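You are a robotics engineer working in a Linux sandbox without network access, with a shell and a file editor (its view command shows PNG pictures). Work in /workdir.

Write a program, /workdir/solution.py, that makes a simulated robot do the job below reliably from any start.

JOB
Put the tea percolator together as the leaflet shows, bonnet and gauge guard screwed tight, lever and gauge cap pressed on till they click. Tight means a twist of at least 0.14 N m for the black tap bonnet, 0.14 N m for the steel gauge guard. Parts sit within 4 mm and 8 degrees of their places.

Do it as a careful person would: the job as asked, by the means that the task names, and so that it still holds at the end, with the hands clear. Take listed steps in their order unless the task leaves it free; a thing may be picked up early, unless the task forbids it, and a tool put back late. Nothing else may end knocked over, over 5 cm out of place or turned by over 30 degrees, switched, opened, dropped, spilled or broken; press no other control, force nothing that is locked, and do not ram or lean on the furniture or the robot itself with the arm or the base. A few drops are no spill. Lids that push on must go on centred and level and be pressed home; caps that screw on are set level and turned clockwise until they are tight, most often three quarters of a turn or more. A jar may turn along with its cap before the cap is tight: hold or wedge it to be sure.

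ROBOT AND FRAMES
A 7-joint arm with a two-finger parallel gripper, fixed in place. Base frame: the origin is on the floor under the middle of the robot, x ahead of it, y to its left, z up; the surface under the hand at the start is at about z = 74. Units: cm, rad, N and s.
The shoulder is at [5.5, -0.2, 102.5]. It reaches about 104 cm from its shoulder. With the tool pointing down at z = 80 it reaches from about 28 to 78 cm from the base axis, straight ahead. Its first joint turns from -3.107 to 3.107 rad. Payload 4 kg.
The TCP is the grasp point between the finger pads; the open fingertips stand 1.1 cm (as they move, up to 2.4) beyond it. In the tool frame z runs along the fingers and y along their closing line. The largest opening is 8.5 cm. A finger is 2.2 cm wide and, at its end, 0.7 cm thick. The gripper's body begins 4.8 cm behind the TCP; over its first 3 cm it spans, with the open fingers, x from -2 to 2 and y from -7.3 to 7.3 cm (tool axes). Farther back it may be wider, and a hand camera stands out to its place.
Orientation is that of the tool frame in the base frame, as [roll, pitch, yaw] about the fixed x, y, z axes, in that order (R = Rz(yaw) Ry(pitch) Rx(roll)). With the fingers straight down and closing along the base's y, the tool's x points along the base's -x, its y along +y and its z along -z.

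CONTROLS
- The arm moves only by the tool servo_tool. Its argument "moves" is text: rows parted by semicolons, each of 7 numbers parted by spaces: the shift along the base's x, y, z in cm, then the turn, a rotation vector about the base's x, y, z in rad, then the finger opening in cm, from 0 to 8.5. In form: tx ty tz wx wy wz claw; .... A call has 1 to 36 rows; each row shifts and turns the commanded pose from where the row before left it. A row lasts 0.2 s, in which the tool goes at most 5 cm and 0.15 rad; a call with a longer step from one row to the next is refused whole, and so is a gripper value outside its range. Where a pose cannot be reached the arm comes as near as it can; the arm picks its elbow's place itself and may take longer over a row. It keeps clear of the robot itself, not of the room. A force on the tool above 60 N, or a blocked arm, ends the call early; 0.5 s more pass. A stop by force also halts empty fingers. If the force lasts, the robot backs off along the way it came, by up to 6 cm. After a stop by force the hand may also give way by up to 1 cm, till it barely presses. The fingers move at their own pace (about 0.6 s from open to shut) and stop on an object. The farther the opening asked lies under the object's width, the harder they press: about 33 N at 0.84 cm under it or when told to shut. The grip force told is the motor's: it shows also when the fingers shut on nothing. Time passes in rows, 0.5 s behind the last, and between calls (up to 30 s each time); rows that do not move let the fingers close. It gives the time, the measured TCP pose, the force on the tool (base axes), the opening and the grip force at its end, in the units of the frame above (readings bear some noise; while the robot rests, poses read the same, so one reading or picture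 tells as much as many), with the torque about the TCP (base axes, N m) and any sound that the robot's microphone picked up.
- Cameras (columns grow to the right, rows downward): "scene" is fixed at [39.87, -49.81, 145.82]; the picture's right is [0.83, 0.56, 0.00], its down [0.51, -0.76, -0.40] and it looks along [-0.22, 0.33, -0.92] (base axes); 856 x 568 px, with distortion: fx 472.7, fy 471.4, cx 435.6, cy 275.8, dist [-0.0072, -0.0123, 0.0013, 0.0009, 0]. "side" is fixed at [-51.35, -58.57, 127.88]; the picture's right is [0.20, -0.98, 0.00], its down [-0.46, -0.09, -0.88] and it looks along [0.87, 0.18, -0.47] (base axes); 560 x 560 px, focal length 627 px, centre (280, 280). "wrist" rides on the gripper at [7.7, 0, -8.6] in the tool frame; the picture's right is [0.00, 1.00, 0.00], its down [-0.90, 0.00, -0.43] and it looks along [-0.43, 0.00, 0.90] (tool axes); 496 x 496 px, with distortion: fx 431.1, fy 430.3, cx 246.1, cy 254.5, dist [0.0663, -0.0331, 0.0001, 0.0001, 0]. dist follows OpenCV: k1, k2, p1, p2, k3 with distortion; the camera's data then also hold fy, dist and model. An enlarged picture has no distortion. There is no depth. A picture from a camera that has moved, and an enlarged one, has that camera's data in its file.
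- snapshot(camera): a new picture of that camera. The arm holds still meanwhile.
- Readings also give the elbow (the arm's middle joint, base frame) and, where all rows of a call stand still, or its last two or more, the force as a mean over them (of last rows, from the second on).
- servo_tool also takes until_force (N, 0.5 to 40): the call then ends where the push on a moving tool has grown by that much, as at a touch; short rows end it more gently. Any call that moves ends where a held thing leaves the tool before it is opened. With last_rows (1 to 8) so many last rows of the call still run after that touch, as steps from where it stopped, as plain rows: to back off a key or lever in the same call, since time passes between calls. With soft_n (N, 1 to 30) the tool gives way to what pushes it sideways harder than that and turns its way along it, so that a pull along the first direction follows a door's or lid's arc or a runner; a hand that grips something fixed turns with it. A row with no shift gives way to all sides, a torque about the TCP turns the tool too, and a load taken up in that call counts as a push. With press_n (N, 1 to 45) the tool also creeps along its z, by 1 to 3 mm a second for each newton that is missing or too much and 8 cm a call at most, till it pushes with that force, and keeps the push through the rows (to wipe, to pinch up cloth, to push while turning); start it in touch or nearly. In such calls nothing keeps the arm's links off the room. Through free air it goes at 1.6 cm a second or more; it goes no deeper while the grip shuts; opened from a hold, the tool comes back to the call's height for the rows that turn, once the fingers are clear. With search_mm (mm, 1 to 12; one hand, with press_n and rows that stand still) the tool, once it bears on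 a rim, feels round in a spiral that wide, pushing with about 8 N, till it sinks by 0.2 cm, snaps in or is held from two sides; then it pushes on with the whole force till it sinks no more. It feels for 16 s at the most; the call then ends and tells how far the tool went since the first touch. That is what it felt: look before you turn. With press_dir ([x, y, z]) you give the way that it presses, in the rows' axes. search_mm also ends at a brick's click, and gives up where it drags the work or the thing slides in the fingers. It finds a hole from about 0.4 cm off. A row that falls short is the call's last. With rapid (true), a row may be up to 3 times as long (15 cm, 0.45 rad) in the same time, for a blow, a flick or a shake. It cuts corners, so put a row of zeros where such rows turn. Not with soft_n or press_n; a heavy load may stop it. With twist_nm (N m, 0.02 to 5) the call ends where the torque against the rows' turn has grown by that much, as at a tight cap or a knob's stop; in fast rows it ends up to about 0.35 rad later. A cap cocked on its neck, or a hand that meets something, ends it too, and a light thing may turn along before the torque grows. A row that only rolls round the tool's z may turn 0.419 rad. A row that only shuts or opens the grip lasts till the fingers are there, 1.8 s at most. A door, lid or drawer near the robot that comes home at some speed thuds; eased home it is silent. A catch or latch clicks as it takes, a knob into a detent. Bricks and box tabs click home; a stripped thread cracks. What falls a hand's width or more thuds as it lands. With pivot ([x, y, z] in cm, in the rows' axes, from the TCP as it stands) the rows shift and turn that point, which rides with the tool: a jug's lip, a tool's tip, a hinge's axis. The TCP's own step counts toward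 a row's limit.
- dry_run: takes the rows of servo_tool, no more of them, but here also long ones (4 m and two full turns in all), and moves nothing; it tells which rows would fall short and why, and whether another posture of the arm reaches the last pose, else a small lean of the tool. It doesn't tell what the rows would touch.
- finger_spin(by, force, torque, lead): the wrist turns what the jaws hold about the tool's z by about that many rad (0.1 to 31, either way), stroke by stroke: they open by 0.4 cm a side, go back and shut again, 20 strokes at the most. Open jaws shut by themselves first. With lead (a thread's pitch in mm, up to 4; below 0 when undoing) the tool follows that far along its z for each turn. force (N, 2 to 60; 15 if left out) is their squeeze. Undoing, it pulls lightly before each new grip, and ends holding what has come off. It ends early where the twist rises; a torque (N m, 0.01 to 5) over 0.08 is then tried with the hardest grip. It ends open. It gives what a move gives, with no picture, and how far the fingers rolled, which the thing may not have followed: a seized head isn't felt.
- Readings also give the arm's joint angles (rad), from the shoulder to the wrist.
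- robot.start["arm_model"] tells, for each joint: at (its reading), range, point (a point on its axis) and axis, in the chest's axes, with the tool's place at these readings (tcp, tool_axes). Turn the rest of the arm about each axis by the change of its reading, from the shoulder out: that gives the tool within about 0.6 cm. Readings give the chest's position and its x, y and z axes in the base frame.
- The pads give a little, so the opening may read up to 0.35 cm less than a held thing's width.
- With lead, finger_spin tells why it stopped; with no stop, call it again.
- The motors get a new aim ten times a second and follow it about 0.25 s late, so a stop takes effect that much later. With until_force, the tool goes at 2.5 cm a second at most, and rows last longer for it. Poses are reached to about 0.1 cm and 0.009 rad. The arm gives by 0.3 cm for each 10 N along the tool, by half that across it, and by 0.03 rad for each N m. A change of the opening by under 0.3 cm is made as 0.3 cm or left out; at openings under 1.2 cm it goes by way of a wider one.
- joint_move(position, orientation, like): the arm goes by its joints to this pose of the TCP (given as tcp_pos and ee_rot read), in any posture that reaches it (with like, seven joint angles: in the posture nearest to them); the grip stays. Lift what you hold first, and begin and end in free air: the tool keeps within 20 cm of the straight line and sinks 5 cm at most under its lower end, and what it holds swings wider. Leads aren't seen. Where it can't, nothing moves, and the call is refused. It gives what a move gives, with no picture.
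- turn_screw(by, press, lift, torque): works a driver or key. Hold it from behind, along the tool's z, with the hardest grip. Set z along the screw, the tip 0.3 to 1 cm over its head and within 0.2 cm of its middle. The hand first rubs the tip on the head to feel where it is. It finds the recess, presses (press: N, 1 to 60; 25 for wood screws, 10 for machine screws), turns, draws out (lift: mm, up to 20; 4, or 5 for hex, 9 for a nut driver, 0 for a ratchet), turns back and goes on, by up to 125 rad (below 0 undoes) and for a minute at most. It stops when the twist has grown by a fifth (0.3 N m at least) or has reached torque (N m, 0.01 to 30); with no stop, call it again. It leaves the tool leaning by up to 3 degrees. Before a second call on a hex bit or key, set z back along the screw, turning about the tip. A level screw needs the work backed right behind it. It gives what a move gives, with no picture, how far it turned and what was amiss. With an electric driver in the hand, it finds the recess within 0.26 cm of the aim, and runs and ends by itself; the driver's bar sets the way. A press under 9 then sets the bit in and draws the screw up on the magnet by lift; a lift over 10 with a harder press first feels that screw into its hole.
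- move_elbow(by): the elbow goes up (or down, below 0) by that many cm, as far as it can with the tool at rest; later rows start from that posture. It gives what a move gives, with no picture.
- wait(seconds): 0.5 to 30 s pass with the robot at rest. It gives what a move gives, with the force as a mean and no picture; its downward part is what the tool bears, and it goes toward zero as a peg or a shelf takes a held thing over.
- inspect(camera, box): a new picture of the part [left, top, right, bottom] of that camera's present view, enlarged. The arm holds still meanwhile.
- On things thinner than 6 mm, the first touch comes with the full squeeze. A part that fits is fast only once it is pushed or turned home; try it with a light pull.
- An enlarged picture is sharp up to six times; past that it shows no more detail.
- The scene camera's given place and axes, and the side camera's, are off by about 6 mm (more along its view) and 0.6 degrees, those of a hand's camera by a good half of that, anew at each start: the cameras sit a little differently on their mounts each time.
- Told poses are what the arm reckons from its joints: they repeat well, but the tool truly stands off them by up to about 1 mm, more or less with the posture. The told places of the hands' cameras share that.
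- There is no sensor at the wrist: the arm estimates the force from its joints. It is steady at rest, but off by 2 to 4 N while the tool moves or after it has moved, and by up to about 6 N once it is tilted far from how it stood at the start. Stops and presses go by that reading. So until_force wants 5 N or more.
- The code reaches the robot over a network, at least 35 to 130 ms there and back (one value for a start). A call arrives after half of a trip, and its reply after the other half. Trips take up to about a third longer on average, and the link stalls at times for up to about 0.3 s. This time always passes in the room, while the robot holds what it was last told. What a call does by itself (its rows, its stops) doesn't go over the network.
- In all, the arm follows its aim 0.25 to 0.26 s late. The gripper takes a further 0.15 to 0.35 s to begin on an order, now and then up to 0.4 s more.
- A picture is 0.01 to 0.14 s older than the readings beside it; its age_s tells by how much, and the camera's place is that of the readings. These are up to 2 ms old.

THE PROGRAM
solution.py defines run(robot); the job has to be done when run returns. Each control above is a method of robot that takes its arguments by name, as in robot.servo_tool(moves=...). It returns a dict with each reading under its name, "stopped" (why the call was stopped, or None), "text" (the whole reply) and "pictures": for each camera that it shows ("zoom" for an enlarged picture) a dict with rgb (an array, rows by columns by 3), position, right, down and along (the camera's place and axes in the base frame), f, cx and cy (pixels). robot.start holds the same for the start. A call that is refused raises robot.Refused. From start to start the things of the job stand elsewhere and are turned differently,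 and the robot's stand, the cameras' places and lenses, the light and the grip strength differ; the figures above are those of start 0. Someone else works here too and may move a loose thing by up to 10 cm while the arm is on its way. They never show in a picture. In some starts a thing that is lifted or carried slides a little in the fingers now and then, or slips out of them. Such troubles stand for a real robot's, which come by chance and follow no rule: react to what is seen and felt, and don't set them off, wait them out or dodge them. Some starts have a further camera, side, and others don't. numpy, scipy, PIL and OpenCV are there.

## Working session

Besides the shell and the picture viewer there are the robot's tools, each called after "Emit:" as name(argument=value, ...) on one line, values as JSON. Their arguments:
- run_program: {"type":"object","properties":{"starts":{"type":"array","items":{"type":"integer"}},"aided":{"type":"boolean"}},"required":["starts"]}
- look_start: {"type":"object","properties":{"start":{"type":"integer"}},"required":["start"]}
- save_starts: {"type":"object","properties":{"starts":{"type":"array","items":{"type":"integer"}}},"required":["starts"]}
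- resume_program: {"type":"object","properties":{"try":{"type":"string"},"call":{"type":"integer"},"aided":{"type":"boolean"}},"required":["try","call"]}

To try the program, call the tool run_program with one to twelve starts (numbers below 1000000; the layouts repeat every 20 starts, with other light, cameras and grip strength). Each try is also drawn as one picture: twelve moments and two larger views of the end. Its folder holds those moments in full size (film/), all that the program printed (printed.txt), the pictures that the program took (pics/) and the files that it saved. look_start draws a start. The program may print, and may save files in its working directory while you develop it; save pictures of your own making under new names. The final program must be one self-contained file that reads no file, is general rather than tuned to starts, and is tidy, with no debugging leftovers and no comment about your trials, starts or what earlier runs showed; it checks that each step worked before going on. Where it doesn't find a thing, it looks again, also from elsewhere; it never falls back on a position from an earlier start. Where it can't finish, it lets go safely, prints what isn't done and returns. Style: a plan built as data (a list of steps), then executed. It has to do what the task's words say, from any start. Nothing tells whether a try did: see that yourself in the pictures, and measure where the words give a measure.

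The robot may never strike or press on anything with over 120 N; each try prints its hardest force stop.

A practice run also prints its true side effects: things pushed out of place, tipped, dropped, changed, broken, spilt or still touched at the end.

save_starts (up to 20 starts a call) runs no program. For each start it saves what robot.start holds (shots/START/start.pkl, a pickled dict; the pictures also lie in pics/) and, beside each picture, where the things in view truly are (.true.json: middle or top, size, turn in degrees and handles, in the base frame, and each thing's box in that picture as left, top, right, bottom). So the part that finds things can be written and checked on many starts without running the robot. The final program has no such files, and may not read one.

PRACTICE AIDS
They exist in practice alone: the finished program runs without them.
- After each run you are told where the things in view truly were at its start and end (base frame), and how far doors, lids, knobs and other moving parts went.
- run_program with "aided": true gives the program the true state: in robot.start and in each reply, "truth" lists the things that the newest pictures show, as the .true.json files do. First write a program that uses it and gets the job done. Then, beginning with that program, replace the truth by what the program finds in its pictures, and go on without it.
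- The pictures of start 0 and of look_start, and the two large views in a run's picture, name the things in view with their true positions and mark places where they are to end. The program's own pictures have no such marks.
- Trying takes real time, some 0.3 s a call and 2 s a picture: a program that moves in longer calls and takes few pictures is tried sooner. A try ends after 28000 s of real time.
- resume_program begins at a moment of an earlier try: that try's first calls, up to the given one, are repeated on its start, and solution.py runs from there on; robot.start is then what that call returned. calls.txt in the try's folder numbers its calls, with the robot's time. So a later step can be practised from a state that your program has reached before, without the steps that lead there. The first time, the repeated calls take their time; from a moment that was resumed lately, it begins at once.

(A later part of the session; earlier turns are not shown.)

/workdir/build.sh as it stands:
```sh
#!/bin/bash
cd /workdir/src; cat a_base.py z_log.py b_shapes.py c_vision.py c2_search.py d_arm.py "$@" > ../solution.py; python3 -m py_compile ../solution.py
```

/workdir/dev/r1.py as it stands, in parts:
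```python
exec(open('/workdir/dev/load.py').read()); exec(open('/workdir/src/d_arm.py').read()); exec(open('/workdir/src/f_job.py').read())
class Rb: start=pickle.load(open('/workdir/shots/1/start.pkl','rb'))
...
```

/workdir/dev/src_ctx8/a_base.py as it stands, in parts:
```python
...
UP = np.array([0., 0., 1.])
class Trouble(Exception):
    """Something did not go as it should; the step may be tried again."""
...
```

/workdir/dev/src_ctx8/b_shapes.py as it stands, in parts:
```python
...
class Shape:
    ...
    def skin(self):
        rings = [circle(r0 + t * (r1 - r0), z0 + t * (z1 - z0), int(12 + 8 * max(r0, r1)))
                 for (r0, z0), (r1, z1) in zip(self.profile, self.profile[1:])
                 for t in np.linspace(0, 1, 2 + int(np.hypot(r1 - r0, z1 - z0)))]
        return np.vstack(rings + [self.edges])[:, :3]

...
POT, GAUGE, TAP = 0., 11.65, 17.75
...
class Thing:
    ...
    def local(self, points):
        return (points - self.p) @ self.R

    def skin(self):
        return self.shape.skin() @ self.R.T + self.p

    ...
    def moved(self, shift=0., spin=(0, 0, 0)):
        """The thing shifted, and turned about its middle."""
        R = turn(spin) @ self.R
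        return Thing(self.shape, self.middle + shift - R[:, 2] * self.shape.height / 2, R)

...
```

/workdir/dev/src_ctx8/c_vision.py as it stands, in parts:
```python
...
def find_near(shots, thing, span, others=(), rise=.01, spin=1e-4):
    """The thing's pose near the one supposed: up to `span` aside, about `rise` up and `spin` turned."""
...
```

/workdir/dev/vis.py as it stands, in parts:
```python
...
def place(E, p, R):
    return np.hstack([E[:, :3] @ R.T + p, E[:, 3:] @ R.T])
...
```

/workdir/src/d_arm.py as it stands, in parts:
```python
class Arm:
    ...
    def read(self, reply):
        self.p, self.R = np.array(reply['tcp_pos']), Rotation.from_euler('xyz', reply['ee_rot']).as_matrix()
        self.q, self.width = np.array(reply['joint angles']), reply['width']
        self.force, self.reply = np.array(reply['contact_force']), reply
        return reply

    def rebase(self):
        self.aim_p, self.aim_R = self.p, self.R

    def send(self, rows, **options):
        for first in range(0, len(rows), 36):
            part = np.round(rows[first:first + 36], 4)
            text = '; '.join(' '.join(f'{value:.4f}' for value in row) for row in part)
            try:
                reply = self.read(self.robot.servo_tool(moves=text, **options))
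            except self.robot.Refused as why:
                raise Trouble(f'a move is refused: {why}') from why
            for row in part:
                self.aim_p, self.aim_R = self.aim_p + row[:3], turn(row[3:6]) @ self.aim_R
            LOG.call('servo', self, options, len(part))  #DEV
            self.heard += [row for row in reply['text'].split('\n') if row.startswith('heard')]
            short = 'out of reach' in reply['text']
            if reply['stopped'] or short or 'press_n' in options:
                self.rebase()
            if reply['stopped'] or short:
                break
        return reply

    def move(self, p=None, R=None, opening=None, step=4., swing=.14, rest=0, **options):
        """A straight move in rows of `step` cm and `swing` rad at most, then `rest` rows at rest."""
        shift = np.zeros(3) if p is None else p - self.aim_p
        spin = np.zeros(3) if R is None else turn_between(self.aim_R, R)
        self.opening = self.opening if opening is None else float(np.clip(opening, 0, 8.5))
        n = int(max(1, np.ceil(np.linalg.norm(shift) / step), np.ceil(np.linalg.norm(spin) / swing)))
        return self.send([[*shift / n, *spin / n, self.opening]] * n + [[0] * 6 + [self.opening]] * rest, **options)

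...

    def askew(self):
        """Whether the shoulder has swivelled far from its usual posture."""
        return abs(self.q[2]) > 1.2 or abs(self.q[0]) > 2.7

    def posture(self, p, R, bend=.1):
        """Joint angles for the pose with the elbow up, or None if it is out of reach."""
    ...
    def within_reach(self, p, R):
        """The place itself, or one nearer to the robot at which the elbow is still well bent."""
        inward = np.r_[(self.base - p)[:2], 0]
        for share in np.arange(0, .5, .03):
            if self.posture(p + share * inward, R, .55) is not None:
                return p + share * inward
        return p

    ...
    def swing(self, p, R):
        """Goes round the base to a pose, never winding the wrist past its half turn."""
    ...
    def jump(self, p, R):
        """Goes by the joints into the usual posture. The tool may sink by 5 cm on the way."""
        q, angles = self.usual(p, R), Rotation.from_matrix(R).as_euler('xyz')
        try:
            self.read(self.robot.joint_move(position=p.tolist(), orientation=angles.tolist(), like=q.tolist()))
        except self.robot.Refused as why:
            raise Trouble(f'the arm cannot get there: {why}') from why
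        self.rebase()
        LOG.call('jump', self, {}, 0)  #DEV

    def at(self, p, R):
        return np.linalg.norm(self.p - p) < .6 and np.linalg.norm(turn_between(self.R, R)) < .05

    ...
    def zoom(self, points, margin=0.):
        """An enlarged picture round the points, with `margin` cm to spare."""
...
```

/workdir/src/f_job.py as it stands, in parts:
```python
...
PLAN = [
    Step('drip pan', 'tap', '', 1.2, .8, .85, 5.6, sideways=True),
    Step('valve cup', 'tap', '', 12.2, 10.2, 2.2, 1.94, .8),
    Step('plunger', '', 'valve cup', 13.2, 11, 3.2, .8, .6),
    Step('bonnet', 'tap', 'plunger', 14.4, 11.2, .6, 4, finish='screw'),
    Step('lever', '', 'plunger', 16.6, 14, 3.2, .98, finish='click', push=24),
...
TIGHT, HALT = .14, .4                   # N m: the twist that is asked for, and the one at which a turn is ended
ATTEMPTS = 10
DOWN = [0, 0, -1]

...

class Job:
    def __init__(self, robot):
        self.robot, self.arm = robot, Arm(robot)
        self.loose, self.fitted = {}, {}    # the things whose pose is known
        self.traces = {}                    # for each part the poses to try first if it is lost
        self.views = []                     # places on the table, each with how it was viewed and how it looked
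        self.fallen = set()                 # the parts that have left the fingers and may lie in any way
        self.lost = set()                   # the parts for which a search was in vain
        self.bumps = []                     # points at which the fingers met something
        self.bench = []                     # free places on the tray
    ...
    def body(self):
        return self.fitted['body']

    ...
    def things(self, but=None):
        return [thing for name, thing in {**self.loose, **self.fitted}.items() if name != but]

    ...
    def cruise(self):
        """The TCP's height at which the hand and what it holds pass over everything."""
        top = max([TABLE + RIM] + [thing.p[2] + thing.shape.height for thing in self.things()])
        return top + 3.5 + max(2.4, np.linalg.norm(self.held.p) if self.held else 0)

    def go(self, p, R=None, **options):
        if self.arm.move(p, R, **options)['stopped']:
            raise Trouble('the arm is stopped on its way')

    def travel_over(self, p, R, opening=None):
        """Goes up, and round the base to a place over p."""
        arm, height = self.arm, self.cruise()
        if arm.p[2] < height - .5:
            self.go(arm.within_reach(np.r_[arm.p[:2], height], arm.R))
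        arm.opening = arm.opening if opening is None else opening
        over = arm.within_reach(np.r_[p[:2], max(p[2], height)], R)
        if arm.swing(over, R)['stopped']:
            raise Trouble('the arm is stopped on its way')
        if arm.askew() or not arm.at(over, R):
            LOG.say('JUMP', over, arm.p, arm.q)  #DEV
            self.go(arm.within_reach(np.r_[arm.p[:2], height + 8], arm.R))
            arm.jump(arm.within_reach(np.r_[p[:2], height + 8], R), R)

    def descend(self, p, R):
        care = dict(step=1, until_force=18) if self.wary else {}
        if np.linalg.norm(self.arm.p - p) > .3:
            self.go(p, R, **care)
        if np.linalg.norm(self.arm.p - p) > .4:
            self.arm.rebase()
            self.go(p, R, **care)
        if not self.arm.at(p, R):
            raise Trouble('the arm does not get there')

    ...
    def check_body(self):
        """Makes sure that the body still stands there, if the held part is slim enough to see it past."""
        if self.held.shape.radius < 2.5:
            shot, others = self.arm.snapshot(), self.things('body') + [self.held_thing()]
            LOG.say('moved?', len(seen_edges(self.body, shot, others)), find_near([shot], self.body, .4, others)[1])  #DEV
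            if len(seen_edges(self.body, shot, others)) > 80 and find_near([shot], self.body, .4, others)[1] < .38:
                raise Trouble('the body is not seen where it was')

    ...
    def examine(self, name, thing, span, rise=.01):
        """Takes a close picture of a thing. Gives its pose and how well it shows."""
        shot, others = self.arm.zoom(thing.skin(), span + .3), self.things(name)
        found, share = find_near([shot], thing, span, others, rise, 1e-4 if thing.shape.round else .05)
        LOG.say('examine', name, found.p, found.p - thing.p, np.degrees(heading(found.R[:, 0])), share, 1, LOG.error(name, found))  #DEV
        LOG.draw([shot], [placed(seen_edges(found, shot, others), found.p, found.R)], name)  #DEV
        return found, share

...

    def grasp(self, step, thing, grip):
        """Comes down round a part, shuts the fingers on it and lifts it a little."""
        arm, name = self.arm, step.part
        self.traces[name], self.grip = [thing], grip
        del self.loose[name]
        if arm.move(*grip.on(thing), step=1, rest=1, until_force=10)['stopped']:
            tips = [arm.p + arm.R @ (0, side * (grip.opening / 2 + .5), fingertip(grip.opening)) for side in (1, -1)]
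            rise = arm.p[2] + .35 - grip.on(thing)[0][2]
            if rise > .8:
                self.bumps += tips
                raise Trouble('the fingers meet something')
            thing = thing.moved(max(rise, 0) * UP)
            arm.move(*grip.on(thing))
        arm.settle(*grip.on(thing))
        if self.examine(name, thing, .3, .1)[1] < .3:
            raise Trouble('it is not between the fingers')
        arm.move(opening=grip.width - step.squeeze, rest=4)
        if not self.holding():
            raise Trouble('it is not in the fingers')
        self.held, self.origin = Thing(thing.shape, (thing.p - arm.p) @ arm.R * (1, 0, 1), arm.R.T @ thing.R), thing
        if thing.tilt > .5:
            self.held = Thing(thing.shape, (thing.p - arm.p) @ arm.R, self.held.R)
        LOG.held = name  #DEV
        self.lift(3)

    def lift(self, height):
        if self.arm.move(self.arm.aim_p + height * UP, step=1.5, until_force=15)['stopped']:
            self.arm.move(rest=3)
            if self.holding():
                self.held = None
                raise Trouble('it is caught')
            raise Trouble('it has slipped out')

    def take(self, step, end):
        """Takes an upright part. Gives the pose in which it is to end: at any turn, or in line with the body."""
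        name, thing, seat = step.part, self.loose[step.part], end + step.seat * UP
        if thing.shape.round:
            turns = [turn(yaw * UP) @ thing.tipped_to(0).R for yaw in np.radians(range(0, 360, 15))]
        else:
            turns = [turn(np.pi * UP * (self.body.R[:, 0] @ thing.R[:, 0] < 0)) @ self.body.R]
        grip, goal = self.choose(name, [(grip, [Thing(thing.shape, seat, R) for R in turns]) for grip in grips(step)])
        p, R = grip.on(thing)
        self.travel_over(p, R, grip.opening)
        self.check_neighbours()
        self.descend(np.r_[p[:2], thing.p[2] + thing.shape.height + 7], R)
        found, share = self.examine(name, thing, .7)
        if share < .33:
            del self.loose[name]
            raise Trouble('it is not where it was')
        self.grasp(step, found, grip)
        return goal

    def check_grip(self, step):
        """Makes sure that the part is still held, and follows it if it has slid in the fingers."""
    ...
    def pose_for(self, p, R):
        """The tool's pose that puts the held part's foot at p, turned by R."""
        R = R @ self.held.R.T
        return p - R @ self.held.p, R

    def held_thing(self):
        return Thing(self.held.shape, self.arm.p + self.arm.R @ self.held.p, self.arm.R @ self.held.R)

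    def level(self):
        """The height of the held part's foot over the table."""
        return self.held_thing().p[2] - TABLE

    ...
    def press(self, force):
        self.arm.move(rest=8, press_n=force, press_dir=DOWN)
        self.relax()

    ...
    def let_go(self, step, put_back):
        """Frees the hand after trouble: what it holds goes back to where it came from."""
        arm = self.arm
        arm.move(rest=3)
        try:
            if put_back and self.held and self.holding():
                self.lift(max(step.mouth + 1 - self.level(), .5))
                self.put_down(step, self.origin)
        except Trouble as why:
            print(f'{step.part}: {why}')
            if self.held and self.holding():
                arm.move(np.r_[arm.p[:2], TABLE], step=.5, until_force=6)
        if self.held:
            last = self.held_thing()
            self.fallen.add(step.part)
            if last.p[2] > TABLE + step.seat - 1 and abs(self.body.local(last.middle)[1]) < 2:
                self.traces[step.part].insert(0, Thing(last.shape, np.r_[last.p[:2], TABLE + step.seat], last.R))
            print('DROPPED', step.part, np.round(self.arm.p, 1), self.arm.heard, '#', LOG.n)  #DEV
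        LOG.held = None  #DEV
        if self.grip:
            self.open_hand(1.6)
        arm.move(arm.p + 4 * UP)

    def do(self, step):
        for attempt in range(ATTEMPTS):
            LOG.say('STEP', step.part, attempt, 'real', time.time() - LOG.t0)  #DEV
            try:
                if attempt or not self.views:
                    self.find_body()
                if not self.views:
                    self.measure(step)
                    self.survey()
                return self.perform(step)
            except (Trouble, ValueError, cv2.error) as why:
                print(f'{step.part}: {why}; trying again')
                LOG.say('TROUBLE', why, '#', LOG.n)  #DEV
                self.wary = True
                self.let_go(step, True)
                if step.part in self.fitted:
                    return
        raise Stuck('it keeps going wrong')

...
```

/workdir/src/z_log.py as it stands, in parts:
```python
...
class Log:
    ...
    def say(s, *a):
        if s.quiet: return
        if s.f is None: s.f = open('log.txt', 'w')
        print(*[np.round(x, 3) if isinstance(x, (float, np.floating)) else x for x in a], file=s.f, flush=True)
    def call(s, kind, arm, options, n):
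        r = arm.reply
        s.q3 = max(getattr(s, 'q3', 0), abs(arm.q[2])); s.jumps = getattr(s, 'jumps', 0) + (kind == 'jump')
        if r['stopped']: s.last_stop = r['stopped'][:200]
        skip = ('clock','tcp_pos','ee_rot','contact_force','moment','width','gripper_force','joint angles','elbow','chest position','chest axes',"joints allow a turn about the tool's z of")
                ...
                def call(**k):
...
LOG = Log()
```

View /workdir/runs/045_start214/film.png

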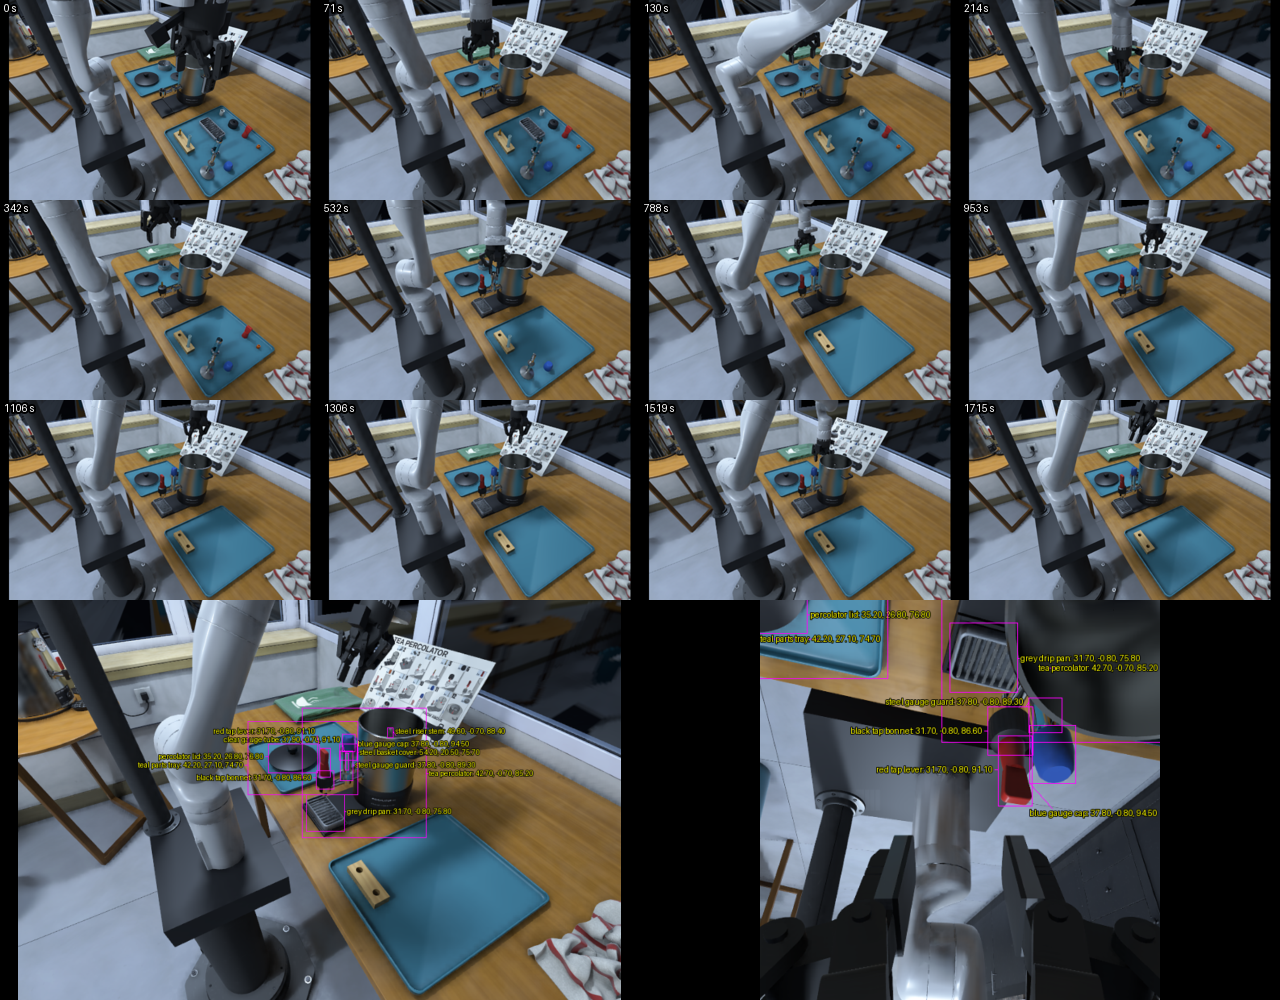

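```bash
cd /workdir; grep -E '^ +#423 ' runs/045_start214/log.txt | sed 's/.*|//;' | cut -c1-400; for s in 205 129; do grep -E '^ +#|^JUMP|^STEP|^TROUBLE' runs/045_start$s/log.txt | sed -E 's/^ +(#[0-9]+) ([a-z]+) ([0-9]+) (\{[^}]*\})? *(\[[^]]*\]).* q (\[[^]]*\]) t [0-9.]+(.*)/\1 \2 \3 \5 \6 \7/' > /tmp/l$s.txt; grep -B9 -A12 'TROUBLE the arm cannot' /tmp/l$s.txt | cut -c1-170; echo; done; grep -h '^JUMP' runs/045*/log.txt | cut -c1-140
```

```text
 stopped in row 10: the held thing left the tool ['heard: thud']
#244 servo 7 [ 54.66 -39.28  77.61] [-0.28  1.18  1.01  1.14 -0.96  1.28  0.69] 
#245 servo 2 [ 54.58 -39.19  77.71] [-0.27  1.17  1.01  1.15 -0.96  1.27  0.7 ] 
#246 servo 2 [ 54.46 -39.15  77.6 ] [-0.27  1.18  1.01  1.15 -0.96  1.27  0.7 ] 
#248 servo 5 [ 54.48 -39.14  77.63] [-0.27  1.17  1.01  1.15 -0.96  1.27  0.7 ]  | None ['mean force: [-0.43, -0.01, 2.86]']
#249 servo 2 [ 54.5  -39.19  80.67] [-0.27  1.14  1.04  1.13 -0.95  1.33  0.69] 
#250 servo 6 [ 54.67 -39.34 103.21] [-0.39  0.94  1.1   0.66 -0.84  1.81  0.46] 
#251 servo 17 [ 34.65  -0.99 103.18] [ 1.42  0.46  2.01  1.97 -0.43  1.38  0.2 ] 
JUMP [ 34.53   -0.912 103.22 ] [ 34.65  -0.99 103.18] [ 1.417  0.464  2.007  1.97  -0.431  1.382  0.197]
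#252 servo 3 [ 34.83  -1.17 111.23] [ 1.46  0.44  2.12  1.74 -0.38  1.62  0.16] 
TROUBLE the arm cannot get there: it found no way there; nothing moved # 252
#253 servo 4 [ 34.82  -1.16 111.2 ] [ 1.46  0.44  2.12  1.74 -0.38  1.62  0.16]  | None ['mean force: [0.06, 0.88, -0.37]']
#254 servo 1 [ 34.8   -1.13 111.65] [ 1.47  0.44  2.12  1.73 -0.38  1.63  0.15] 
#255 servo 17 [ 54.65 -39.34 103.1 ] [-0.39  0.92  1.07  0.69 -0.81  1.78  0.48] 
#256 servo 22 [ 54.64 -39.29  81.61] [-0.27  1.11  1.02  1.13 -0.92  1.32  0.67] 
#258 servo 14 [ 54.61 -39.3   77.5 ] [-0.27  1.17  1.    1.16 -0.96  1.25  0.7 ]  | stopped in row 13: the force on the tool changed by as much as was asked []
#259 servo 1 [ 54.63 -39.3   77.5 ] [-0.27  1.17  1.    1.16 -0.96  1.25  0.7 ]  | None ['mean force: [-3.43, 0.98, 1.35]']
#260 servo 4 [ 54.63 -39.3   77.5 ] [-0.27  1.17  1.    1.16 -0.96  1.25  0.7 ]  | None ['mean force: [-3.2, 0.89, 1.04]']
#261 servo 4 [ 54.63 -39.27  82.46] [-0.28  1.1   1.01  1.12 -0.9   1.33  0.66] 
#262 servo 4 [ 54.65 -39.28  82.43] [-0.28  1.1   1.01  1.12 -0.9   1.33  0.66]  | None ['mean force: [-0.89, 0.08, -0.03]']
#263 servo 1 [ 54.7  -39.26  86.36] [-0.28  1.06  1.04  1.07 -0.88  1.41  0.64] 
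STEP seal 1 real 359.178
#265 servo 4 [ 54.65 -39.2  102.37] [-0.37  0.92  1.08  0.72 -0.81  1.77  0.48] 

#204 servo 19 [ 21.62 -51.46  84.02] [-0.75  0.93  1.    1.48 -0.81  1.18  0.57] 
#206 servo 8 [ 21.57 -51.33  77.37] [-0.77  1.02  0.94  1.53 -0.9   1.07  0.63] 
#207 servo 2 [ 21.65 -51.24  77.29] [-0.77  1.02  0.94  1.54 -0.9   1.06  0.63] 
#209 servo 5 [ 21.65 -51.24  77.28] [-0.77  1.02  0.94  1.54 -0.9   1.06  0.63]  | None ['mean force: [0.6, -1.48, 1.09]']
#210 servo 2 [ 21.61 -51.26  80.27] [-0.76  0.98  0.98  1.52 -0.87  1.12  0.61] 
#211 servo 6 [ 21.65 -51.44 102.94] [-0.76  0.74  1.13  1.16 -0.65  1.61  0.42] 
#212 servo 9 [ 23.13 -24.73 103.02] [ 0.44  0.37  1.84  1.92 -0.36  1.34 -0.08] 
JUMP [ 23.098 -24.526 102.852] [ 23.13 -24.73 103.02] [ 0.44   0.37   1.838  1.923 -0.356  1.344 -0.079]
#213 servo 3 [ 23.12 -24.92 111.05] [ 0.52  0.34  1.96  1.7  -0.3   1.59 -0.12] 
TROUBLE the arm cannot get there: it found no way there; nothing moved # 213
#214 servo 4 [ 23.13 -24.92 111.02] [ 0.52  0.34  1.96  1.7  -0.3   1.59 -0.12]  | None ['mean force: [0.23, -0.65, -0.12]']
#215 servo 1 [ 23.13 -24.94 111.54] [ 0.52  0.34  1.97  1.68 -0.3   1.6  -0.12] 
#216 servo 10 [ 21.67 -51.39 103.05] [-0.76  0.73  1.1   1.15 -0.63  1.6   0.39] 
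#217 servo 22 [ 21.61 -51.37  81.45] [-0.76  0.96  0.97  1.5  -0.83  1.14  0.57] 
#219 servo 14 [ 21.63 -51.38  77.3 ] [-0.78  1.02  0.93  1.52 -0.89  1.06  0.61]  | stopped in row 13: the force on the tool changed by as much as was asked []
#220 servo 1 [ 21.6  -51.4   77.29] [-0.78  1.02  0.93  1.52 -0.89  1.06  0.61]  | None ['mean force: [0.56, 0.49, 0.63]']
#221 servo 4 [ 21.6  -51.39  77.2 ] [-0.78  1.02  0.93  1.52 -0.89  1.06  0.61]  | None ['mean force: [0.51, 0.12, 0.67]']
#222 servo 4 [ 21.58 -51.41  82.14] [-0.76  0.95  0.97  1.5  -0.82  1.14  0.57] 
#223 servo 4 [ 21.57 -51.4   82.12] [-0.76  0.95  0.97  1.5  -0.82  1.14  0.57]  | None ['mean force: [0.75, -1.12, 0.05]']
#224 servo 1 [ 21.6  -51.44  86.06] [-0.75  0.9   1.01  1.46 -0.78  1.22  0.54] 
STEP bonnet 2 real 332.06
#226 servo 5 [ 21.61 -51.43 102.35] [-0.76  0.73  1.09  1.17 -0.63  1.58  0.4 ] 

JUMP [ 27.195 -34.464 105.879] [ 27.24 -34.59 105.81] [ 0.305  0.485  1.365  1.719  0.073  1.169 -1.342]
JUMP [ 11.835 -44.001 106.664] [ 11.85 -44.04 106.74] [ 0.087  0.091  1.669  1.894 -0.199  0.819  0.22 ]
JUMP [ 23.098 -24.526 102.852] [ 23.13 -24.73 103.02] [ 0.44   0.37   1.838  1.923 -0.356  1.344 -0.079]
JUMP [ 21.603 -51.211 102.4  ] [ 21.49 -51.26 102.21] [-0.675  0.908  1.513  1.194 -0.929  1.756 -1.466]
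JUMP [ 22.984 -24.436 102.4  ] [ 23.14 -24.44 102.41] [-2.19   0.49  -1.717  1.897  0.494  1.349  1.126]
JUMP [ 28.564 -20.927 102.4  ] [ 28.54 -20.76 102.21] [-1.957  0.346 -1.538  1.88   0.365  1.272  0.796]
JUMP [ 28.565 -21.028 102.4  ] [ 28.52 -21.   102.45] [ 0.424  0.019  1.218  1.927 -0.016  1.21  -1.848]
JUMP [ 31.438 -26.308 102.4  ] [ 31.51 -26.17 102.28] [ 0.234  0.386  1.426  1.782 -0.4    1.323 -1.37 ]
JUMP [ 28.603  -1.033 102.4  ] [ 28.74  -1.06 102.36] [-2.429  0.194 -2.447  2.068  0.133  1.222 -1.648]
JUMP [ 34.53   -0.912 103.22 ] [ 34.65  -0.99 103.18] [ 1.417  0.464  2.007  1.97  -0.431  1.382  0.197]
JUMP [ 36.15   -0.907 108.942] [ 36.23  -0.96 108.82] [ 1.822  0.576  2.604  2.103 -0.627  1.255  0.899]
JUMP [ 37.81  -32.297 102.4  ] [ 37.73 -32.27 102.39] [-0.07   0.565  1.216  1.504 -0.532  1.447  0.515]
JUMP [ 19.565 -27.944 102.4  ] [ 19.73 -27.91 102.46] [-2.286  0.482 -1.648  1.862  0.492  1.349  1.302]
JUMP [ 30.136 -17.39  102.4  ] [ 30.13 -17.32 102.45] [-1.806  0.08  -1.23   1.906  0.079  1.203 -1.812]
JUMP [ 29.915 -17.434 102.4  ] [ 29.87 -17.24 102.58] [ 0.958 -0.244  1.374  1.957  0.248  1.243  1.114]
JUMP [ 26.525 -20.993 102.4  ] [ 26.36 -21.13 102.26] [-2.119  0.339 -1.634  1.915  0.354  1.264  1.162]
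JUMP [ 29.407  -0.413 102.4  ] [ 29.5   -0.51 102.26] [-2.377  0.168 -2.405  2.051  0.122  1.216 -1.674]
JUMP [ 35.728  -0.528 102.4  ] [ 35.63  -0.47 102.23] [ 1.854 -0.627  1.236  1.962  0.588  1.435  0.77 ]
JUMP [ 28.   -29.68 102.4 ] [ 28.02 -29.67 102.4 ] [ 0.033  0.318  1.271  1.77  -0.314  1.285 -0.991]
JUMP [ 28.   -29.68 102.4 ] [ 27.92 -29.7  102.44] [-1.873  0.707 -1.641  1.71   0.707  1.51   0.998]
JUMP [ 54.203 -19.201 102.4  ] [ 54.37 -19.19 102.19] [ 2.135 -0.836  1.805  1.248  0.796  1.62  -0.433]
JUMP [ 31.749  -0.81  102.4  ] [ 31.79  -0.87 102.38] [-2.194  0.112 -2.189  1.998  0.098  1.21  -1.597]
JUMP [ 37.511 -32.467 102.4  ] [ 37.4  -32.49 102.09] [-0.066  0.571  1.234  1.517 -0.543  1.438  0.536]
JUMP [ 56.231   9.198 102.4  ] [ 56.04   9.42 102.09] [ 0.812  0.723  1.251  1.311 -0.677  1.559 -1.581]
JUMP [ 46.567 -29.475 106.654] [ 46.66 -29.24 106.44] [ 0.365  0.309  1.292  1.745 -0.494  0.909  0.438]
```

```bash
cd /workdir; python3 - <<'E'
import re,glob,numpy as np
# how often the guarded carry moves (until_force 8) are stopped, and how far from their aim
n=0
for f in sorted(glob.glob('runs/0*/log.txt')):
    if int(f[5:8])<34: continue
    L=open(f).read().split('\n'); step=''
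    for i,l in enumerate(L):
        if l.startswith('STEP'): step=l[:22]
        if "{'until_force': 8}" in l:
            n+=1
            if 'stopped' in l: print(f[5:-8],step,re.sub(r' M .*\|','',l)[:190])
print(n)
E
grep -n "def carry" -A16 src/f_job.py; grep -n "def release" -A22 src/f_job.py
```

```text
040_start85 STEP drip pan 0 real 5    #60 servo 7 {'until_force': 8} [ 28.46 -13.94  78.47] err [-0.06  0.11 -0.21] [0.001 0.005 0.001] F [0.7, -0.8, 1.9] stopped in row 7: the force on the tool changed by as much as was aske
045_start135 STEP drip pan 0 real 6    #62 servo 10 {'until_force': 8} [ 15.96 -31.23  78.69] err [-4.24 -4.08  0.11] [-0.001 -0.003 -0.005] F [-1.1, 0.3, 3.1] stopped in row 5: the force on the tool changed by as much as was 
551
567:    def carry(self, step, goal, entry):
568-        """Brings the held part to just over its place. The pan comes in from the side, under the tap."""
569-        arm, p, aside = self.arm, entry + (step.mouth + .4) * UP, np.zeros(3)
570-        if step.sideways:
571-            aside = np.r_[(self.pose_for(p, goal.R)[0] - p)[:2], 0]
572-            aside *= 9 / np.linalg.norm(aside)
573-        if np.linalg.norm(self.held_thing().p - p) > 7:
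574-            over, R = self.pose_for(p + aside + (6 if step.sideways else 3.5) * UP, goal.R)
575-            self.travel_over(over, R)
576-            self.check_body()
577-            self.descend(over, R)
578-            self.check_grip(step)
579-            if step.sideways:
580-                arm.move(*self.pose_for(p + aside, goal.R), step=1, until_force=8)
581-        arm.move(*self.pose_for(p, goal.R), step=1., rest=1, until_force=8)
582-
583-    def press(self, force):
688:    def release(self, step, goal):
689-        """Lets go of a part and makes sure that it sits in its place."""
690-        arm, name = self.arm, step.part
691-        self.open_hand()
692-        self.fitted[name], self.traces[name] = goal, [goal]
693-        if step.sideways:
694-            self.go(arm.aim_p + 1.5 * UP)
695-            self.go(arm.aim_p + np.r_[(arm.p - goal.p)[:2] * 1.8, 2])
696-        else:
697-            self.go(np.r_[arm.aim_p[:2], goal.p[2] + goal.shape.height + 6])
698-        across = arm.R[:, 0] @ self.body.R[:, 1]
699-        if step.socket == 'gauge' and abs(across) < .9:
700-            self.look_at(goal.p + goal.shape.height * UP, heading(np.copysign(1, across) * self.body.R[:, 1]))
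701-        found, share = self.examine(name, goal, .5)
702-        LOG.held = None  #DEV
703-        if step.finish == 'set' and (share < .25 or np.linalg.norm(found.p - goal.p) > .35):
704-            del self.fitted[name]
705-            raise Trouble('it is not seen in its place')
706-        self.fitted[name] = found if share > .25 else goal
707-
708-    def prepare(self, step):
709-        """Makes sure that the loose parts' places are known, and that the step's part stands on its foot."""
710-        for name in self.missing():
```

```bash
cd /workdir; python3 - <<'E'
def rep(a,b):
    global s
    assert s.count(a)==1,(s.count(a),a)
    s=s.replace(a,b)
p='src/d_arm.py'; s=open(p).read()
rep('''    def askew(self):
        """Whether the shoulder has swivelled far from its usual posture."""
        return abs(self.q[2]) > 1.2 or abs(self.q[0]) > 2.7

''','')
rep('''        """Goes by the joints into the usual posture. The tool may sink by 5 cm on the way."""''','''        """Goes by the joints into the usual posture, and gives whether it could. The tool may sink by 5 cm."""''')
rep('''        except self.robot.Refused as why:
            raise Trouble(f'the arm cannot get there: {why}') from why
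        self.rebase()
        LOG.call('jump', self, {}, 0)  #DEV
''','''        except self.robot.Refused:
            LOG.say('JUMP refused')  #DEV
            return False
        self.rebase()
        LOG.call('jump', self, {}, 0)  #DEV
        return True
''')
open(p,'w').write(s)
p='src/f_job.py'; s=open(p).read()
rep('''    def go(self, p, R=None, **options):
        if self.arm.move(p, R, **options)['stopped']:
            raise Trouble('the arm is stopped on its way')
''','''    def go(self, p, R=None, **options):
        unstopped(self.arm.move(p, R, **options))

    def unwind(self, p, R):
        """Brings a shoulder that has swivelled round back to its usual posture, high over p. Gives whether it could."""
        arm, height = self.arm, self.cruise() + 8
        LOG.say('JUMP', p, arm.p, arm.q)  #DEV
        self.go(arm.within_reach(np.r_[arm.p[:2], height], arm.R))
        return arm.jump(arm.within_reach(np.r_[p[:2], height], R), R)
''')
a=s.index("        if arm.swing(over, R)['stopped']:"); b=s.index("    def descend(self, p, R):")
s=s[:a]+'''        unstopped(arm.swing(over, R))
        if not arm.at(over, R):
            if not self.unwind(p, R):
                raise Trouble('the arm cannot get there')
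        elif abs(arm.q[0]) > SWIVEL:
            self.unwind(p, R)

'''+s[b:]
rep('''ATTEMPTS = 10
''','''SWIVEL = 2.7                            # the first joint's angle past which it may soon meet its stop
ATTEMPTS = 10
''')
rep('''class Job:
''','''def unstopped(reply):
    if reply['stopped']:
        raise Trouble('it has slipped out' if 'left the tool' in reply['stopped'] else 'the arm is stopped on its way')


class Job:
''')
rep('''            try:
                if attempt or not self.views:
''','''            try:
                if attempt and abs(self.arm.q[2]) > 1.2:
                    self.unwind(self.arm.p, self.arm.R)
                if attempt or not self.views:
''')
# grasp
rep('''    def grasp(self, step, thing, grip):
        """Comes down round a part, shuts the fingers on it and lifts it a little."""''','''    def grasp(self, step, thing, grip, least=.3):
        """Comes down round a part and, if it still shows at `least` so well, shuts the fingers and lifts it a little."""''')
rep("if self.examine(name, thing, .3, .1)[1] < .3:","if self.examine(name, thing, .3, .1)[1] < least:")
rep("self.grasp(step, found, grip)","self.grasp(step, found, grip, .75 * share)")
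# carry
a=s.index("    def carry(self, step, goal, entry):"); b=s.index("    def press(self, force):")
s=s[:a]+'''    def way_out(self, R):
        """The way from under the tap toward the hand, for the held pan turned by R."""
        way = self.pose_for(np.zeros(3), R)[0] * (1, 1, 0)
        return 9 * way / np.linalg.norm(way)

    def feel(self, p, R):
        """Moves slowly, and no farther where something is in the way."""
        self.arm.move(p, R, step=1, rest=1, until_force=8)
        if np.linalg.norm(self.arm.p - p) > 1:
            raise Trouble('it meets something on its way')

    def carry(self, step, goal, entry):
        """Brings the held part to just over its place. The pan comes in from the side, under the tap."""
        p, aside = entry + (step.mouth + .4) * UP, self.way_out(goal.R) if step.sideways else 0
        if np.linalg.norm(self.held_thing().p - p) > 7:
            over, R = self.pose_for(p + aside + (6 if step.sideways else 3.5) * UP, goal.R)
            self.travel_over(over, R)
            self.check_body()
            self.descend(over, R)
            self.check_grip(step)
            if step.sideways:
                self.feel(*self.pose_for(p + aside, goal.R))
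        self.feel(*self.pose_for(p, goal.R))

'''+s[b:]
# release
rep('''        if step.socket == 'gauge' and abs(across) < .9:
''','''        if step.sideways or (step.socket == 'gauge' and abs(across) < .9):
''')
rep('''        if step.finish == 'set' and (share < .25 or np.linalg.norm(found.p - goal.p) > .35):''','''        least = .25 if goal.shape.round else .55
        if step.finish == 'set' and (share < least or np.linalg.norm(found.p - goal.p) > .35):''')
# let go
rep('''                self.lift(max(step.mouth + 1 - self.level(), .5))
''','''                self.lift(max(step.mouth + 1 - self.level(), .5))
                held = self.held_thing()
                if step.sideways and np.linalg.norm(self.body.local(held.p) - (TAP, 0, 0)) < 9:
                    self.feel(arm.p + self.way_out(held.R), arm.R)
''')
open(p,'w').write(s)
E
awk 'length>120 && !/#DEV/' src/f_job.py src/d_arm.py
cat > src/e_pan.py <<'E'

del PLAN[2:]
E
./build.sh f_job.py e_pan.py; grep -n "def look_at" -A12 src/f_job.py
```

```text
        """Comes down round a part and, if it still shows at `least` so well, shuts the fingers and lifts it a little."""
222:    def look_at(self, point, azimuth):
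223-        """Goes close over a point, with the camera on the side `azimuth`."""
224-        points, R = self.obstacles(point), tool(azimuth)
225-        p = self.arm.within_reach(point + 9 * UP, R)
226-        if np.linalg.norm(self.body.local(p)[:2]) < 7:
227-            p[2] = max(p[2], TABLE + RIM + 6)
228-        opening = 8.5 if room(points, p, R, 8.5) > 1.2 else 4
229-        while min(room(points, p + rise * UP, R, opening) for rise in (0, 3, 6)) < 1.2:
230-            p = p + .5 * UP
231-        self.travel(p, R, opening)
232-
233-    # Finding the body and the places on it
234-
```

```bash
cd /workdir; python3 - <<'E'
p='src/f_job.py'; s=open(p).read()
s=s.replace('''"""Comes down round a part and, if it still shows at `least` so well, shuts the fingers and lifts it a little."""''','''"""Comes down round a part and, if `least` of its outline still fits, grips it and lifts it a little."""''')
open(p,'w').write(s)
E
cat > src/e_pan.py <<'E'

_do, _lower, _examine = Job.do, Job.lower, Job.examine
state = dict(lower=0, release=0)
Job.do = lambda self, step: _do(self, step) if step is PLAN[0] else None
def lower(self, *a):
    state['lower'] += 1
    if state['lower'] == 1: raise Trouble('INDUCED under the tap')
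    return _lower(self, *a)
def examine(self, name, thing, span, rise=.01):
    found, share = _examine(self, name, thing, span, rise)
    if span == .5:
        state['release'] += 1
        shot, others = self.arm.zoom(thing.skin(), span + .3), self.things(name)
        print('release', round(share, 2), 'rivals', [round(find_near([shot], thing.moved(d * thing.R[:, 1]), .3, others, .01, .05)[1], 2) for d in (-5.5, -3.3, -2.2, -1.1, 1.1, 2.2, 3.3, 5.5)])
        if state['release'] == 1: share = 0
    return found, share
Job.lower, Job.examine = lower, examine
E
./build.sh f_job.py e_pan.py
```

```text
(no output)
```

Emit:
run_program(starts=[135,205,208,214], aided=true)

```text
start 135: the program ran to its end; ended at 430 s after 205 calls; force stops 0; side effects: none; picture: runs/046_start135/film.png
truly, at the start (base frame, cm): tea percolator middle [30.7, -32.1, 85.2], turned -135.0 degrees; white valve cup middle [28.2, -56.2, 75.9], turned -137.0 degrees; brass plunger middle [10.3, -38.7, 77.2], turned -137.0 degrees; orange gauge seal middle [13.3, -70.0, 75.2], turned -137.0 degrees; clear gauge tube middle [6.0, -42.9, 78.7], turned -137.0 degrees; steel riser stem middle [-1.8, -50.6, 80.8], turned -137.0 degrees; steel tea basket middle [65.5, -13.2, 76.4], turned 160.0 degrees; steel basket cover middle [55.9, -26.1, 75.7], turned -132.0 degrees; percolator lid middle [47.6, -9.1, 76.8], turned -132.0 degrees; grey drip pan middle [17.7, -51.7, 75.4], turned -137.0 degrees; black tap bonnet middle [22.4, -61.0, 75.8], turned -137.0 degrees; red tap lever middle [17.9, -65.6, 77.5], turned -137.0 degrees; steel gauge guard middle [6.7, -53.1, 78.9], turned -137.0 degrees; blue gauge cap middle [1.9, -57.8, 75.9], turned -137.0 degrees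; teal parts tray middle [52.8, -13.8, 74.7], turned -132.0 degrees
truly, at the end (base frame, cm): tea percolator middle [30.7, -32.1, 85.2], turned -135.0 degrees; white valve cup middle [28.2, -56.2, 75.9], turned -137.0 degrees; brass plunger middle [10.3, -38.7, 77.2], turned -137.0 degrees; orange gauge seal middle [13.3, -70.0, 75.2], turned -137.0 degrees; clear gauge tube middle [6.0, -42.9, 78.7], turned -137.0 degrees; steel riser stem middle [-1.8, -50.6, 80.8], turned -137.0 degrees; steel tea basket middle [65.5, -13.2, 76.4], turned 160.0 degrees; steel basket cover middle [55.9, -26.1, 75.7], turned -132.0 degrees; percolator lid middle [47.6, -9.1, 76.8], turned -132.0 degrees; grey drip pan middle [23.1, -24.4, 75.8], turned -135.0 degrees; black tap bonnet middle [22.4, -61.0, 75.8], turned -137.0 degrees; red tap lever middle [17.9, -65.6, 77.5], turned -137.0 degrees; steel gauge guard middle [6.7, -53.1, 78.9], turned -137.0 degrees; blue gauge cap middle [1.9, -57.8, 75.9], turned -137.0 degrees; teal parts tray middle [12.4, -54.0, 75.1], turned -137.0 degrees
drip pan: INDUCED under the tap; trying again
release 0.78 rivals [0.77, 0.71, 0.75, 0.71, 0.65, 0.77, 0.63, 0.76]
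drip pan: it is not seen in its place; trying again
drip pan: it is not between the fingers; trying again
release 0.71 rivals [0.54, 0.53, 0.61, 0.66, 0.47, 0.57, 0.52, 0.47]
real 251 calls 205 q3 0.94 jumps 0 valve cup [-26.27  18.81  -9.8 ] tilt 0 yaw 0 age 0; plunger [ -1.24  19.09 -10.6 ] tilt 0 yaw 0 age 0; bonnet [-25.57  26.3  -10.8 ] tilt 0 yaw 0 age 0; lever [-25.64  32.74 -13.6 ] tilt 0 yaw -2.0 age 0; seal [-19.4  39.1 -10.8] tilt 0 yaw 0 age 0; guard [ -2.78  31.82 -10.4 ] tilt 0 yaw 0 age 0;

start 205: the program ran to its end; ended at 764 s after 326 calls; force stops 0; side effects: none; picture: runs/046_start205/film.png
truly, at the start (base frame, cm): tea percolator middle [39.5, -1.0, 85.2], turned -90.0 degrees; white valve cup middle [54.9, -18.9, 75.9], turned -90.0 degrees; brass plunger middle [29.9, -19.8, 77.2], turned -90.0 degrees; orange gauge seal middle [54.5, -39.2, 75.2], turned -90.0 degrees; clear gauge tube middle [29.9, -25.8, 78.7], turned -90.0 degrees; steel riser stem middle [30.2, -36.8, 80.8], turned -90.0 degrees; steel tea basket middle [53.0, 33.9, 76.4], turned -90.0 degrees; steel basket cover middle [53.8, 21.4, 75.7], turned -143.0 degrees; percolator lid middle [35.5, 26.9, 76.8], turned -90.0 degrees; grey drip pan middle [44.4, -23.3, 75.4], turned -90.0 degrees; black tap bonnet middle [54.4, -26.4, 75.8], turned -90.0 degrees; red tap lever middle [54.6, -32.9, 77.5], turned -90.0 degrees; steel gauge guard middle [37.9, -32.3, 78.9], turned -90.0 degrees; blue gauge cap middle [37.8, -39.0, 75.9], turned -90.0 degrees; teal parts tray middle [42.5, 26.9, 74.7], turned -90.0 degrees
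truly, at the end (base frame, cm): tea percolator middle [39.5, -1.0, 85.2], turned -90.0 degrees; white valve cup middle [54.9, -18.9, 75.9], turned -90.0 degrees; brass plunger middle [29.9, -19.8, 77.2], turned -90.0 degrees; orange gauge seal middle [54.5, -39.2, 75.2], turned -90.0 degrees; clear gauge tube middle [29.9, -25.8, 78.7], turned -90.0 degrees; steel riser stem middle [30.2, -36.8, 80.8], turned -90.0 degrees; steel tea basket middle [53.0, 33.9, 76.4], turned -90.0 degrees; steel basket cover middle [53.8, 21.4, 75.7], turned -143.0 degrees; percolator lid middle [35.5, 26.9, 76.8], turned -90.0 degrees; grey drip pan middle [28.6, -1.0, 75.8], turned -90.0 degrees; black tap bonnet middle [54.4, -26.4, 75.8], turned -90.0 degrees; red tap lever middle [54.6, -32.9, 77.5], turned -90.0 degrees; steel gauge guard middle [37.9, -32.3, 78.9], turned -90.0 degrees; blue gauge cap middle [37.8, -39.0, 75.9], turned -90.0 degrees; teal parts tray middle [42.4, -28.8, 75.1], turned -90.0 degrees; teal parts tray middle [42.5, 26.9, 74.7], turned -90.0 degrees
drip pan: it has slipped out; trying again
DROPPED drip pan [ 44.4 -27.4 100. ] [] # 55
drip pan: it has slipped out; trying again
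DROPPED drip pan [ 42.4 -24.8  94.6] [] # 116
drip pan: INDUCED under the tap; trying again
drip pan: it has slipped out; trying again
DROPPED drip pan [ 42.2 -26.   80.4] [] # 228
release 0.77 rivals [0.75, 0.73, 0.78, 0.81, 0.75, 0.69, 0.63, 0.59]
drip pan: it is not seen in its place; trying again
release 0.75 rivals [0.46, 0.56, 0.51, 0.58, 0.55, 0.58, 0.47, 0.5]
real 414 calls 326 q3 2.70 jumps 1 valve cup [-26.4  17.9  -9.8] tilt 0 yaw 0 age 0; plunger [ -1.4  18.8 -10.6] tilt 0 yaw 0 age 0; bonnet [-25.9  25.4 -10.8] tilt 0 yaw 0 age 0; lever [-26.1  31.9 -13.6] tilt 0 yaw 0.0 age 0; seal [-19.9  38.2 -10.8] tilt 0 yaw 0 age 0; guard [ -3.3  31.3 -10.4] tilt 0 yaw 0 age 0; tube [  4.7  24.

start 208: the program ran to its end; ended at 781 s after 341 calls; force stops 0; side effects: none; picture: runs/046_start208/film.png
truly, at the start (base frame, cm): tea percolator middle [27.2, -35.7, 85.2], turned -135.0 degrees; white valve cup middle [25.6, -58.6, 75.9], turned -135.0 degrees; brass plunger middle [7.1, -41.8, 77.2], turned -135.0 degrees; orange gauge seal middle [11.1, -72.9, 75.2], turned -135.0 degrees; clear gauge tube middle [2.9, -46.0, 78.7], turned -135.0 degrees; steel riser stem middle [-4.6, -54.1, 80.8], turned -135.0 degrees; steel tea basket middle [60.1, -18.2, 76.4], turned 157.0 degrees; steel basket cover middle [51.3, -30.0, 75.7], turned -135.0 degrees; percolator lid middle [43.8, -12.7, 76.8], turned -135.0 degrees; grey drip pan middle [15.0, -54.4, 75.4], turned -135.0 degrees; black tap bonnet middle [20.0, -63.6, 75.8], turned -135.0 degrees; red tap lever middle [15.6, -68.4, 77.5], turned -135.0 degrees; steel gauge guard middle [4.0, -56.3, 78.9], turned -135.0 degrees; blue gauge cap middle [-0.7, -61.0, 75.9], turned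 -135.0 degrees; teal parts tray middle [9.7, -56.9, 75.1], turned -135.0 degrees
truly, at the end (base frame, cm): tea percolator middle [27.2, -35.7, 85.2], turned -135.0 degrees; white valve cup middle [25.6, -58.6, 75.9], turned -135.0 degrees; brass plunger middle [7.1, -41.8, 77.2], turned -135.0 degrees; orange gauge seal middle [11.1, -72.8, 75.2], turned -135.0 degrees; clear gauge tube middle [2.9, -46.0, 78.7], turned -135.0 degrees; steel riser stem middle [-4.6, -54.0, 80.8], turned -135.0 degrees; steel tea basket middle [60.1, -18.2, 76.4], turned 157.0 degrees; steel basket cover middle [51.3, -30.0, 75.7], turned -135.0 degrees; percolator lid middle [43.8, -12.7, 76.8], turned -135.0 degrees; grey drip pan middle [19.5, -27.9, 75.8], turned -135.0 degrees; black tap bonnet middle [20.0, -63.6, 75.8], turned -135.0 degrees; red tap lever middle [15.6, -68.4, 77.5], turned -135.0 degrees; steel gauge guard middle [4.0, -56.3, 78.9], turned -135.0 degrees; blue gauge cap middle [-0.7, -61.0, 75.9], turned -135.0 degrees; teal parts tray middle [9.7, -56.9, 75.1], turned -135.0 degrees; teal parts tray middle [48.8, -17.7, 74.7], turned -135.0 degrees
drip pan: it is not between the fingers; trying again
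drip pan: INDUCED under the tap; trying again
release 0.79 rivals [0.4, 0.55, 0.61, 0.55, 0.66, 0.67, 0.57, 0.51]
drip pan: it is not seen in its place; trying again
drip pan: it is not between the fingers; trying again
drip pan: it is not between the fingers; trying again
drip pan: it is not between the fingers; trying again
release 0.72 rivals [0.44, 0.55, 0.49, 0.47, 0.69, 0.49, 0.6, 0.52]
real 412 calls 341 q3 2.76 jumps 1 valve cup [-26.06  17.32  -9.8 ] tilt 0 yaw 0 age 0; plunger [ -1.1   18.53 -10.6 ] tilt 0 yaw 0 age 0; bonnet [-25.64  24.82 -10.8 ] tilt 0 yaw 0 age 0; lever [-25.92  31.32 -13.6 ] tilt 0 yaw 0.0 age 0; seal [-19.75  37.62 -10.8 ] tilt 0 yaw 0 age 0; guard [ -3.06  30.97 -10.4 ] tilt 0 yaw 0 age 0

start 214: the program ran to its end; ended at 987 s after 426 calls; force stops 0; side effects: none; picture: runs/046_start214/film.png
truly, at the start (base frame, cm): tea percolator middle [42.7, -0.7, 85.2], turned -89.0 degrees; white valve cup middle [54.5, -19.0, 75.9], turned -90.0 degrees; brass plunger middle [29.5, -20.0, 77.2], turned -90.0 degrees; orange gauge seal middle [54.2, -39.3, 75.2], turned -90.0 degrees; clear gauge tube middle [29.5, -26.0, 78.7], turned -90.0 degrees; steel riser stem middle [29.8, -37.0, 80.8], turned -90.0 degrees; steel tea basket middle [52.5, 34.4, 76.4], turned -88.0 degrees; steel basket cover middle [54.3, 19.7, 75.7], turned -149.0 degrees; percolator lid middle [35.2, 26.8, 76.8], turned -88.0 degrees; grey drip pan middle [44.0, -23.5, 75.4], turned -90.0 degrees; black tap bonnet middle [54.0, -26.5, 75.8], turned -90.0 degrees; red tap lever middle [54.2, -33.0, 77.5], turned -90.0 degrees; steel gauge guard middle [37.5, -32.5, 78.9], turned -90.0 degrees; blue gauge cap middle [37.5, -39.2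, 75.9], turned -90.0 degrees; teal parts tray middle [42.0, -29.0, 75.1], turned -90.0 degrees
truly, at the end (base frame, cm): tea percolator middle [42.7, -0.7, 85.2], turned -89.0 degrees; white valve cup middle [54.5, -19.0, 75.9], turned -90.0 degrees; brass plunger middle [29.5, -20.0, 77.2], turned -90.0 degrees; orange gauge seal middle [54.2, -39.3, 75.2], turned -90.0 degrees; clear gauge tube middle [29.5, -26.0, 78.7], turned -90.0 degrees; steel riser stem middle [29.8, -37.0, 80.8], turned -90.0 degrees; steel tea basket middle [52.5, 34.4, 76.4], turned -88.0 degrees; steel basket cover middle [54.3, 19.7, 75.7], turned -149.0 degrees; percolator lid middle [35.2, 26.8, 76.8], turned -88.0 degrees; grey drip pan middle [31.9, -0.9, 75.8], turned -89.0 degrees; black tap bonnet middle [54.0, -26.5, 75.8], turned -90.0 degrees; red tap lever middle [54.2, -33.0, 77.5], turned -90.0 degrees; steel gauge guard middle [37.5, -32.5, 78.9], turned -90.0 degrees; blue gauge cap middle [37.5, -39.2, 75.9], turned -90.0 degrees; teal parts tray middle [42.2, 27.1, 74.7], turned -88.0 degrees
drip pan: INDUCED under the tap; trying again
drip pan: it meets something on its way; trying again
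release 0.76 rivals [0.5, 0.55, 0.6, 0.49, 0.52, 0.55, 0.55, 0.48]
drip pan: it is not seen in its place; trying again
drip pan: it is not between the fingers; trying again
drip pan: it is not between the fingers; trying again
drip pan: it is not between the fingers; trying again
drip pan: it is not between the fingers; trying again
drip pan: it is not between the fingers; trying again
drip pan: it is not between the fingers; trying again
drip pan: it is not between the fingers; trying again
drip pan: it keeps going wrong. Not done: drip pan, valve cup, plunger, bonnet, lever, seal, guard, tube, cap, stem, basket, cover, lid
real 492 calls 426 q3 2.67 jumps 2 valve cup [-22.48  18.5   -9.8 ] tilt 0 yaw 0 age 0; plunger [  2.53  19.07 -10.6 ] tilt 0 yaw 0 age 0; bonnet [-21.85  25.99 -10.8 ] tilt 0 yaw 0 age 0; lever [-21.93  32.5  -13.6 ] tilt 0 yaw -1.0 age 0; seal [-15.72  38.79 -10.8 ] tilt 0 yaw 0 age 0; guard [  0.85  31.7  -10.4 ] tilt 0 yaw 0 age
```

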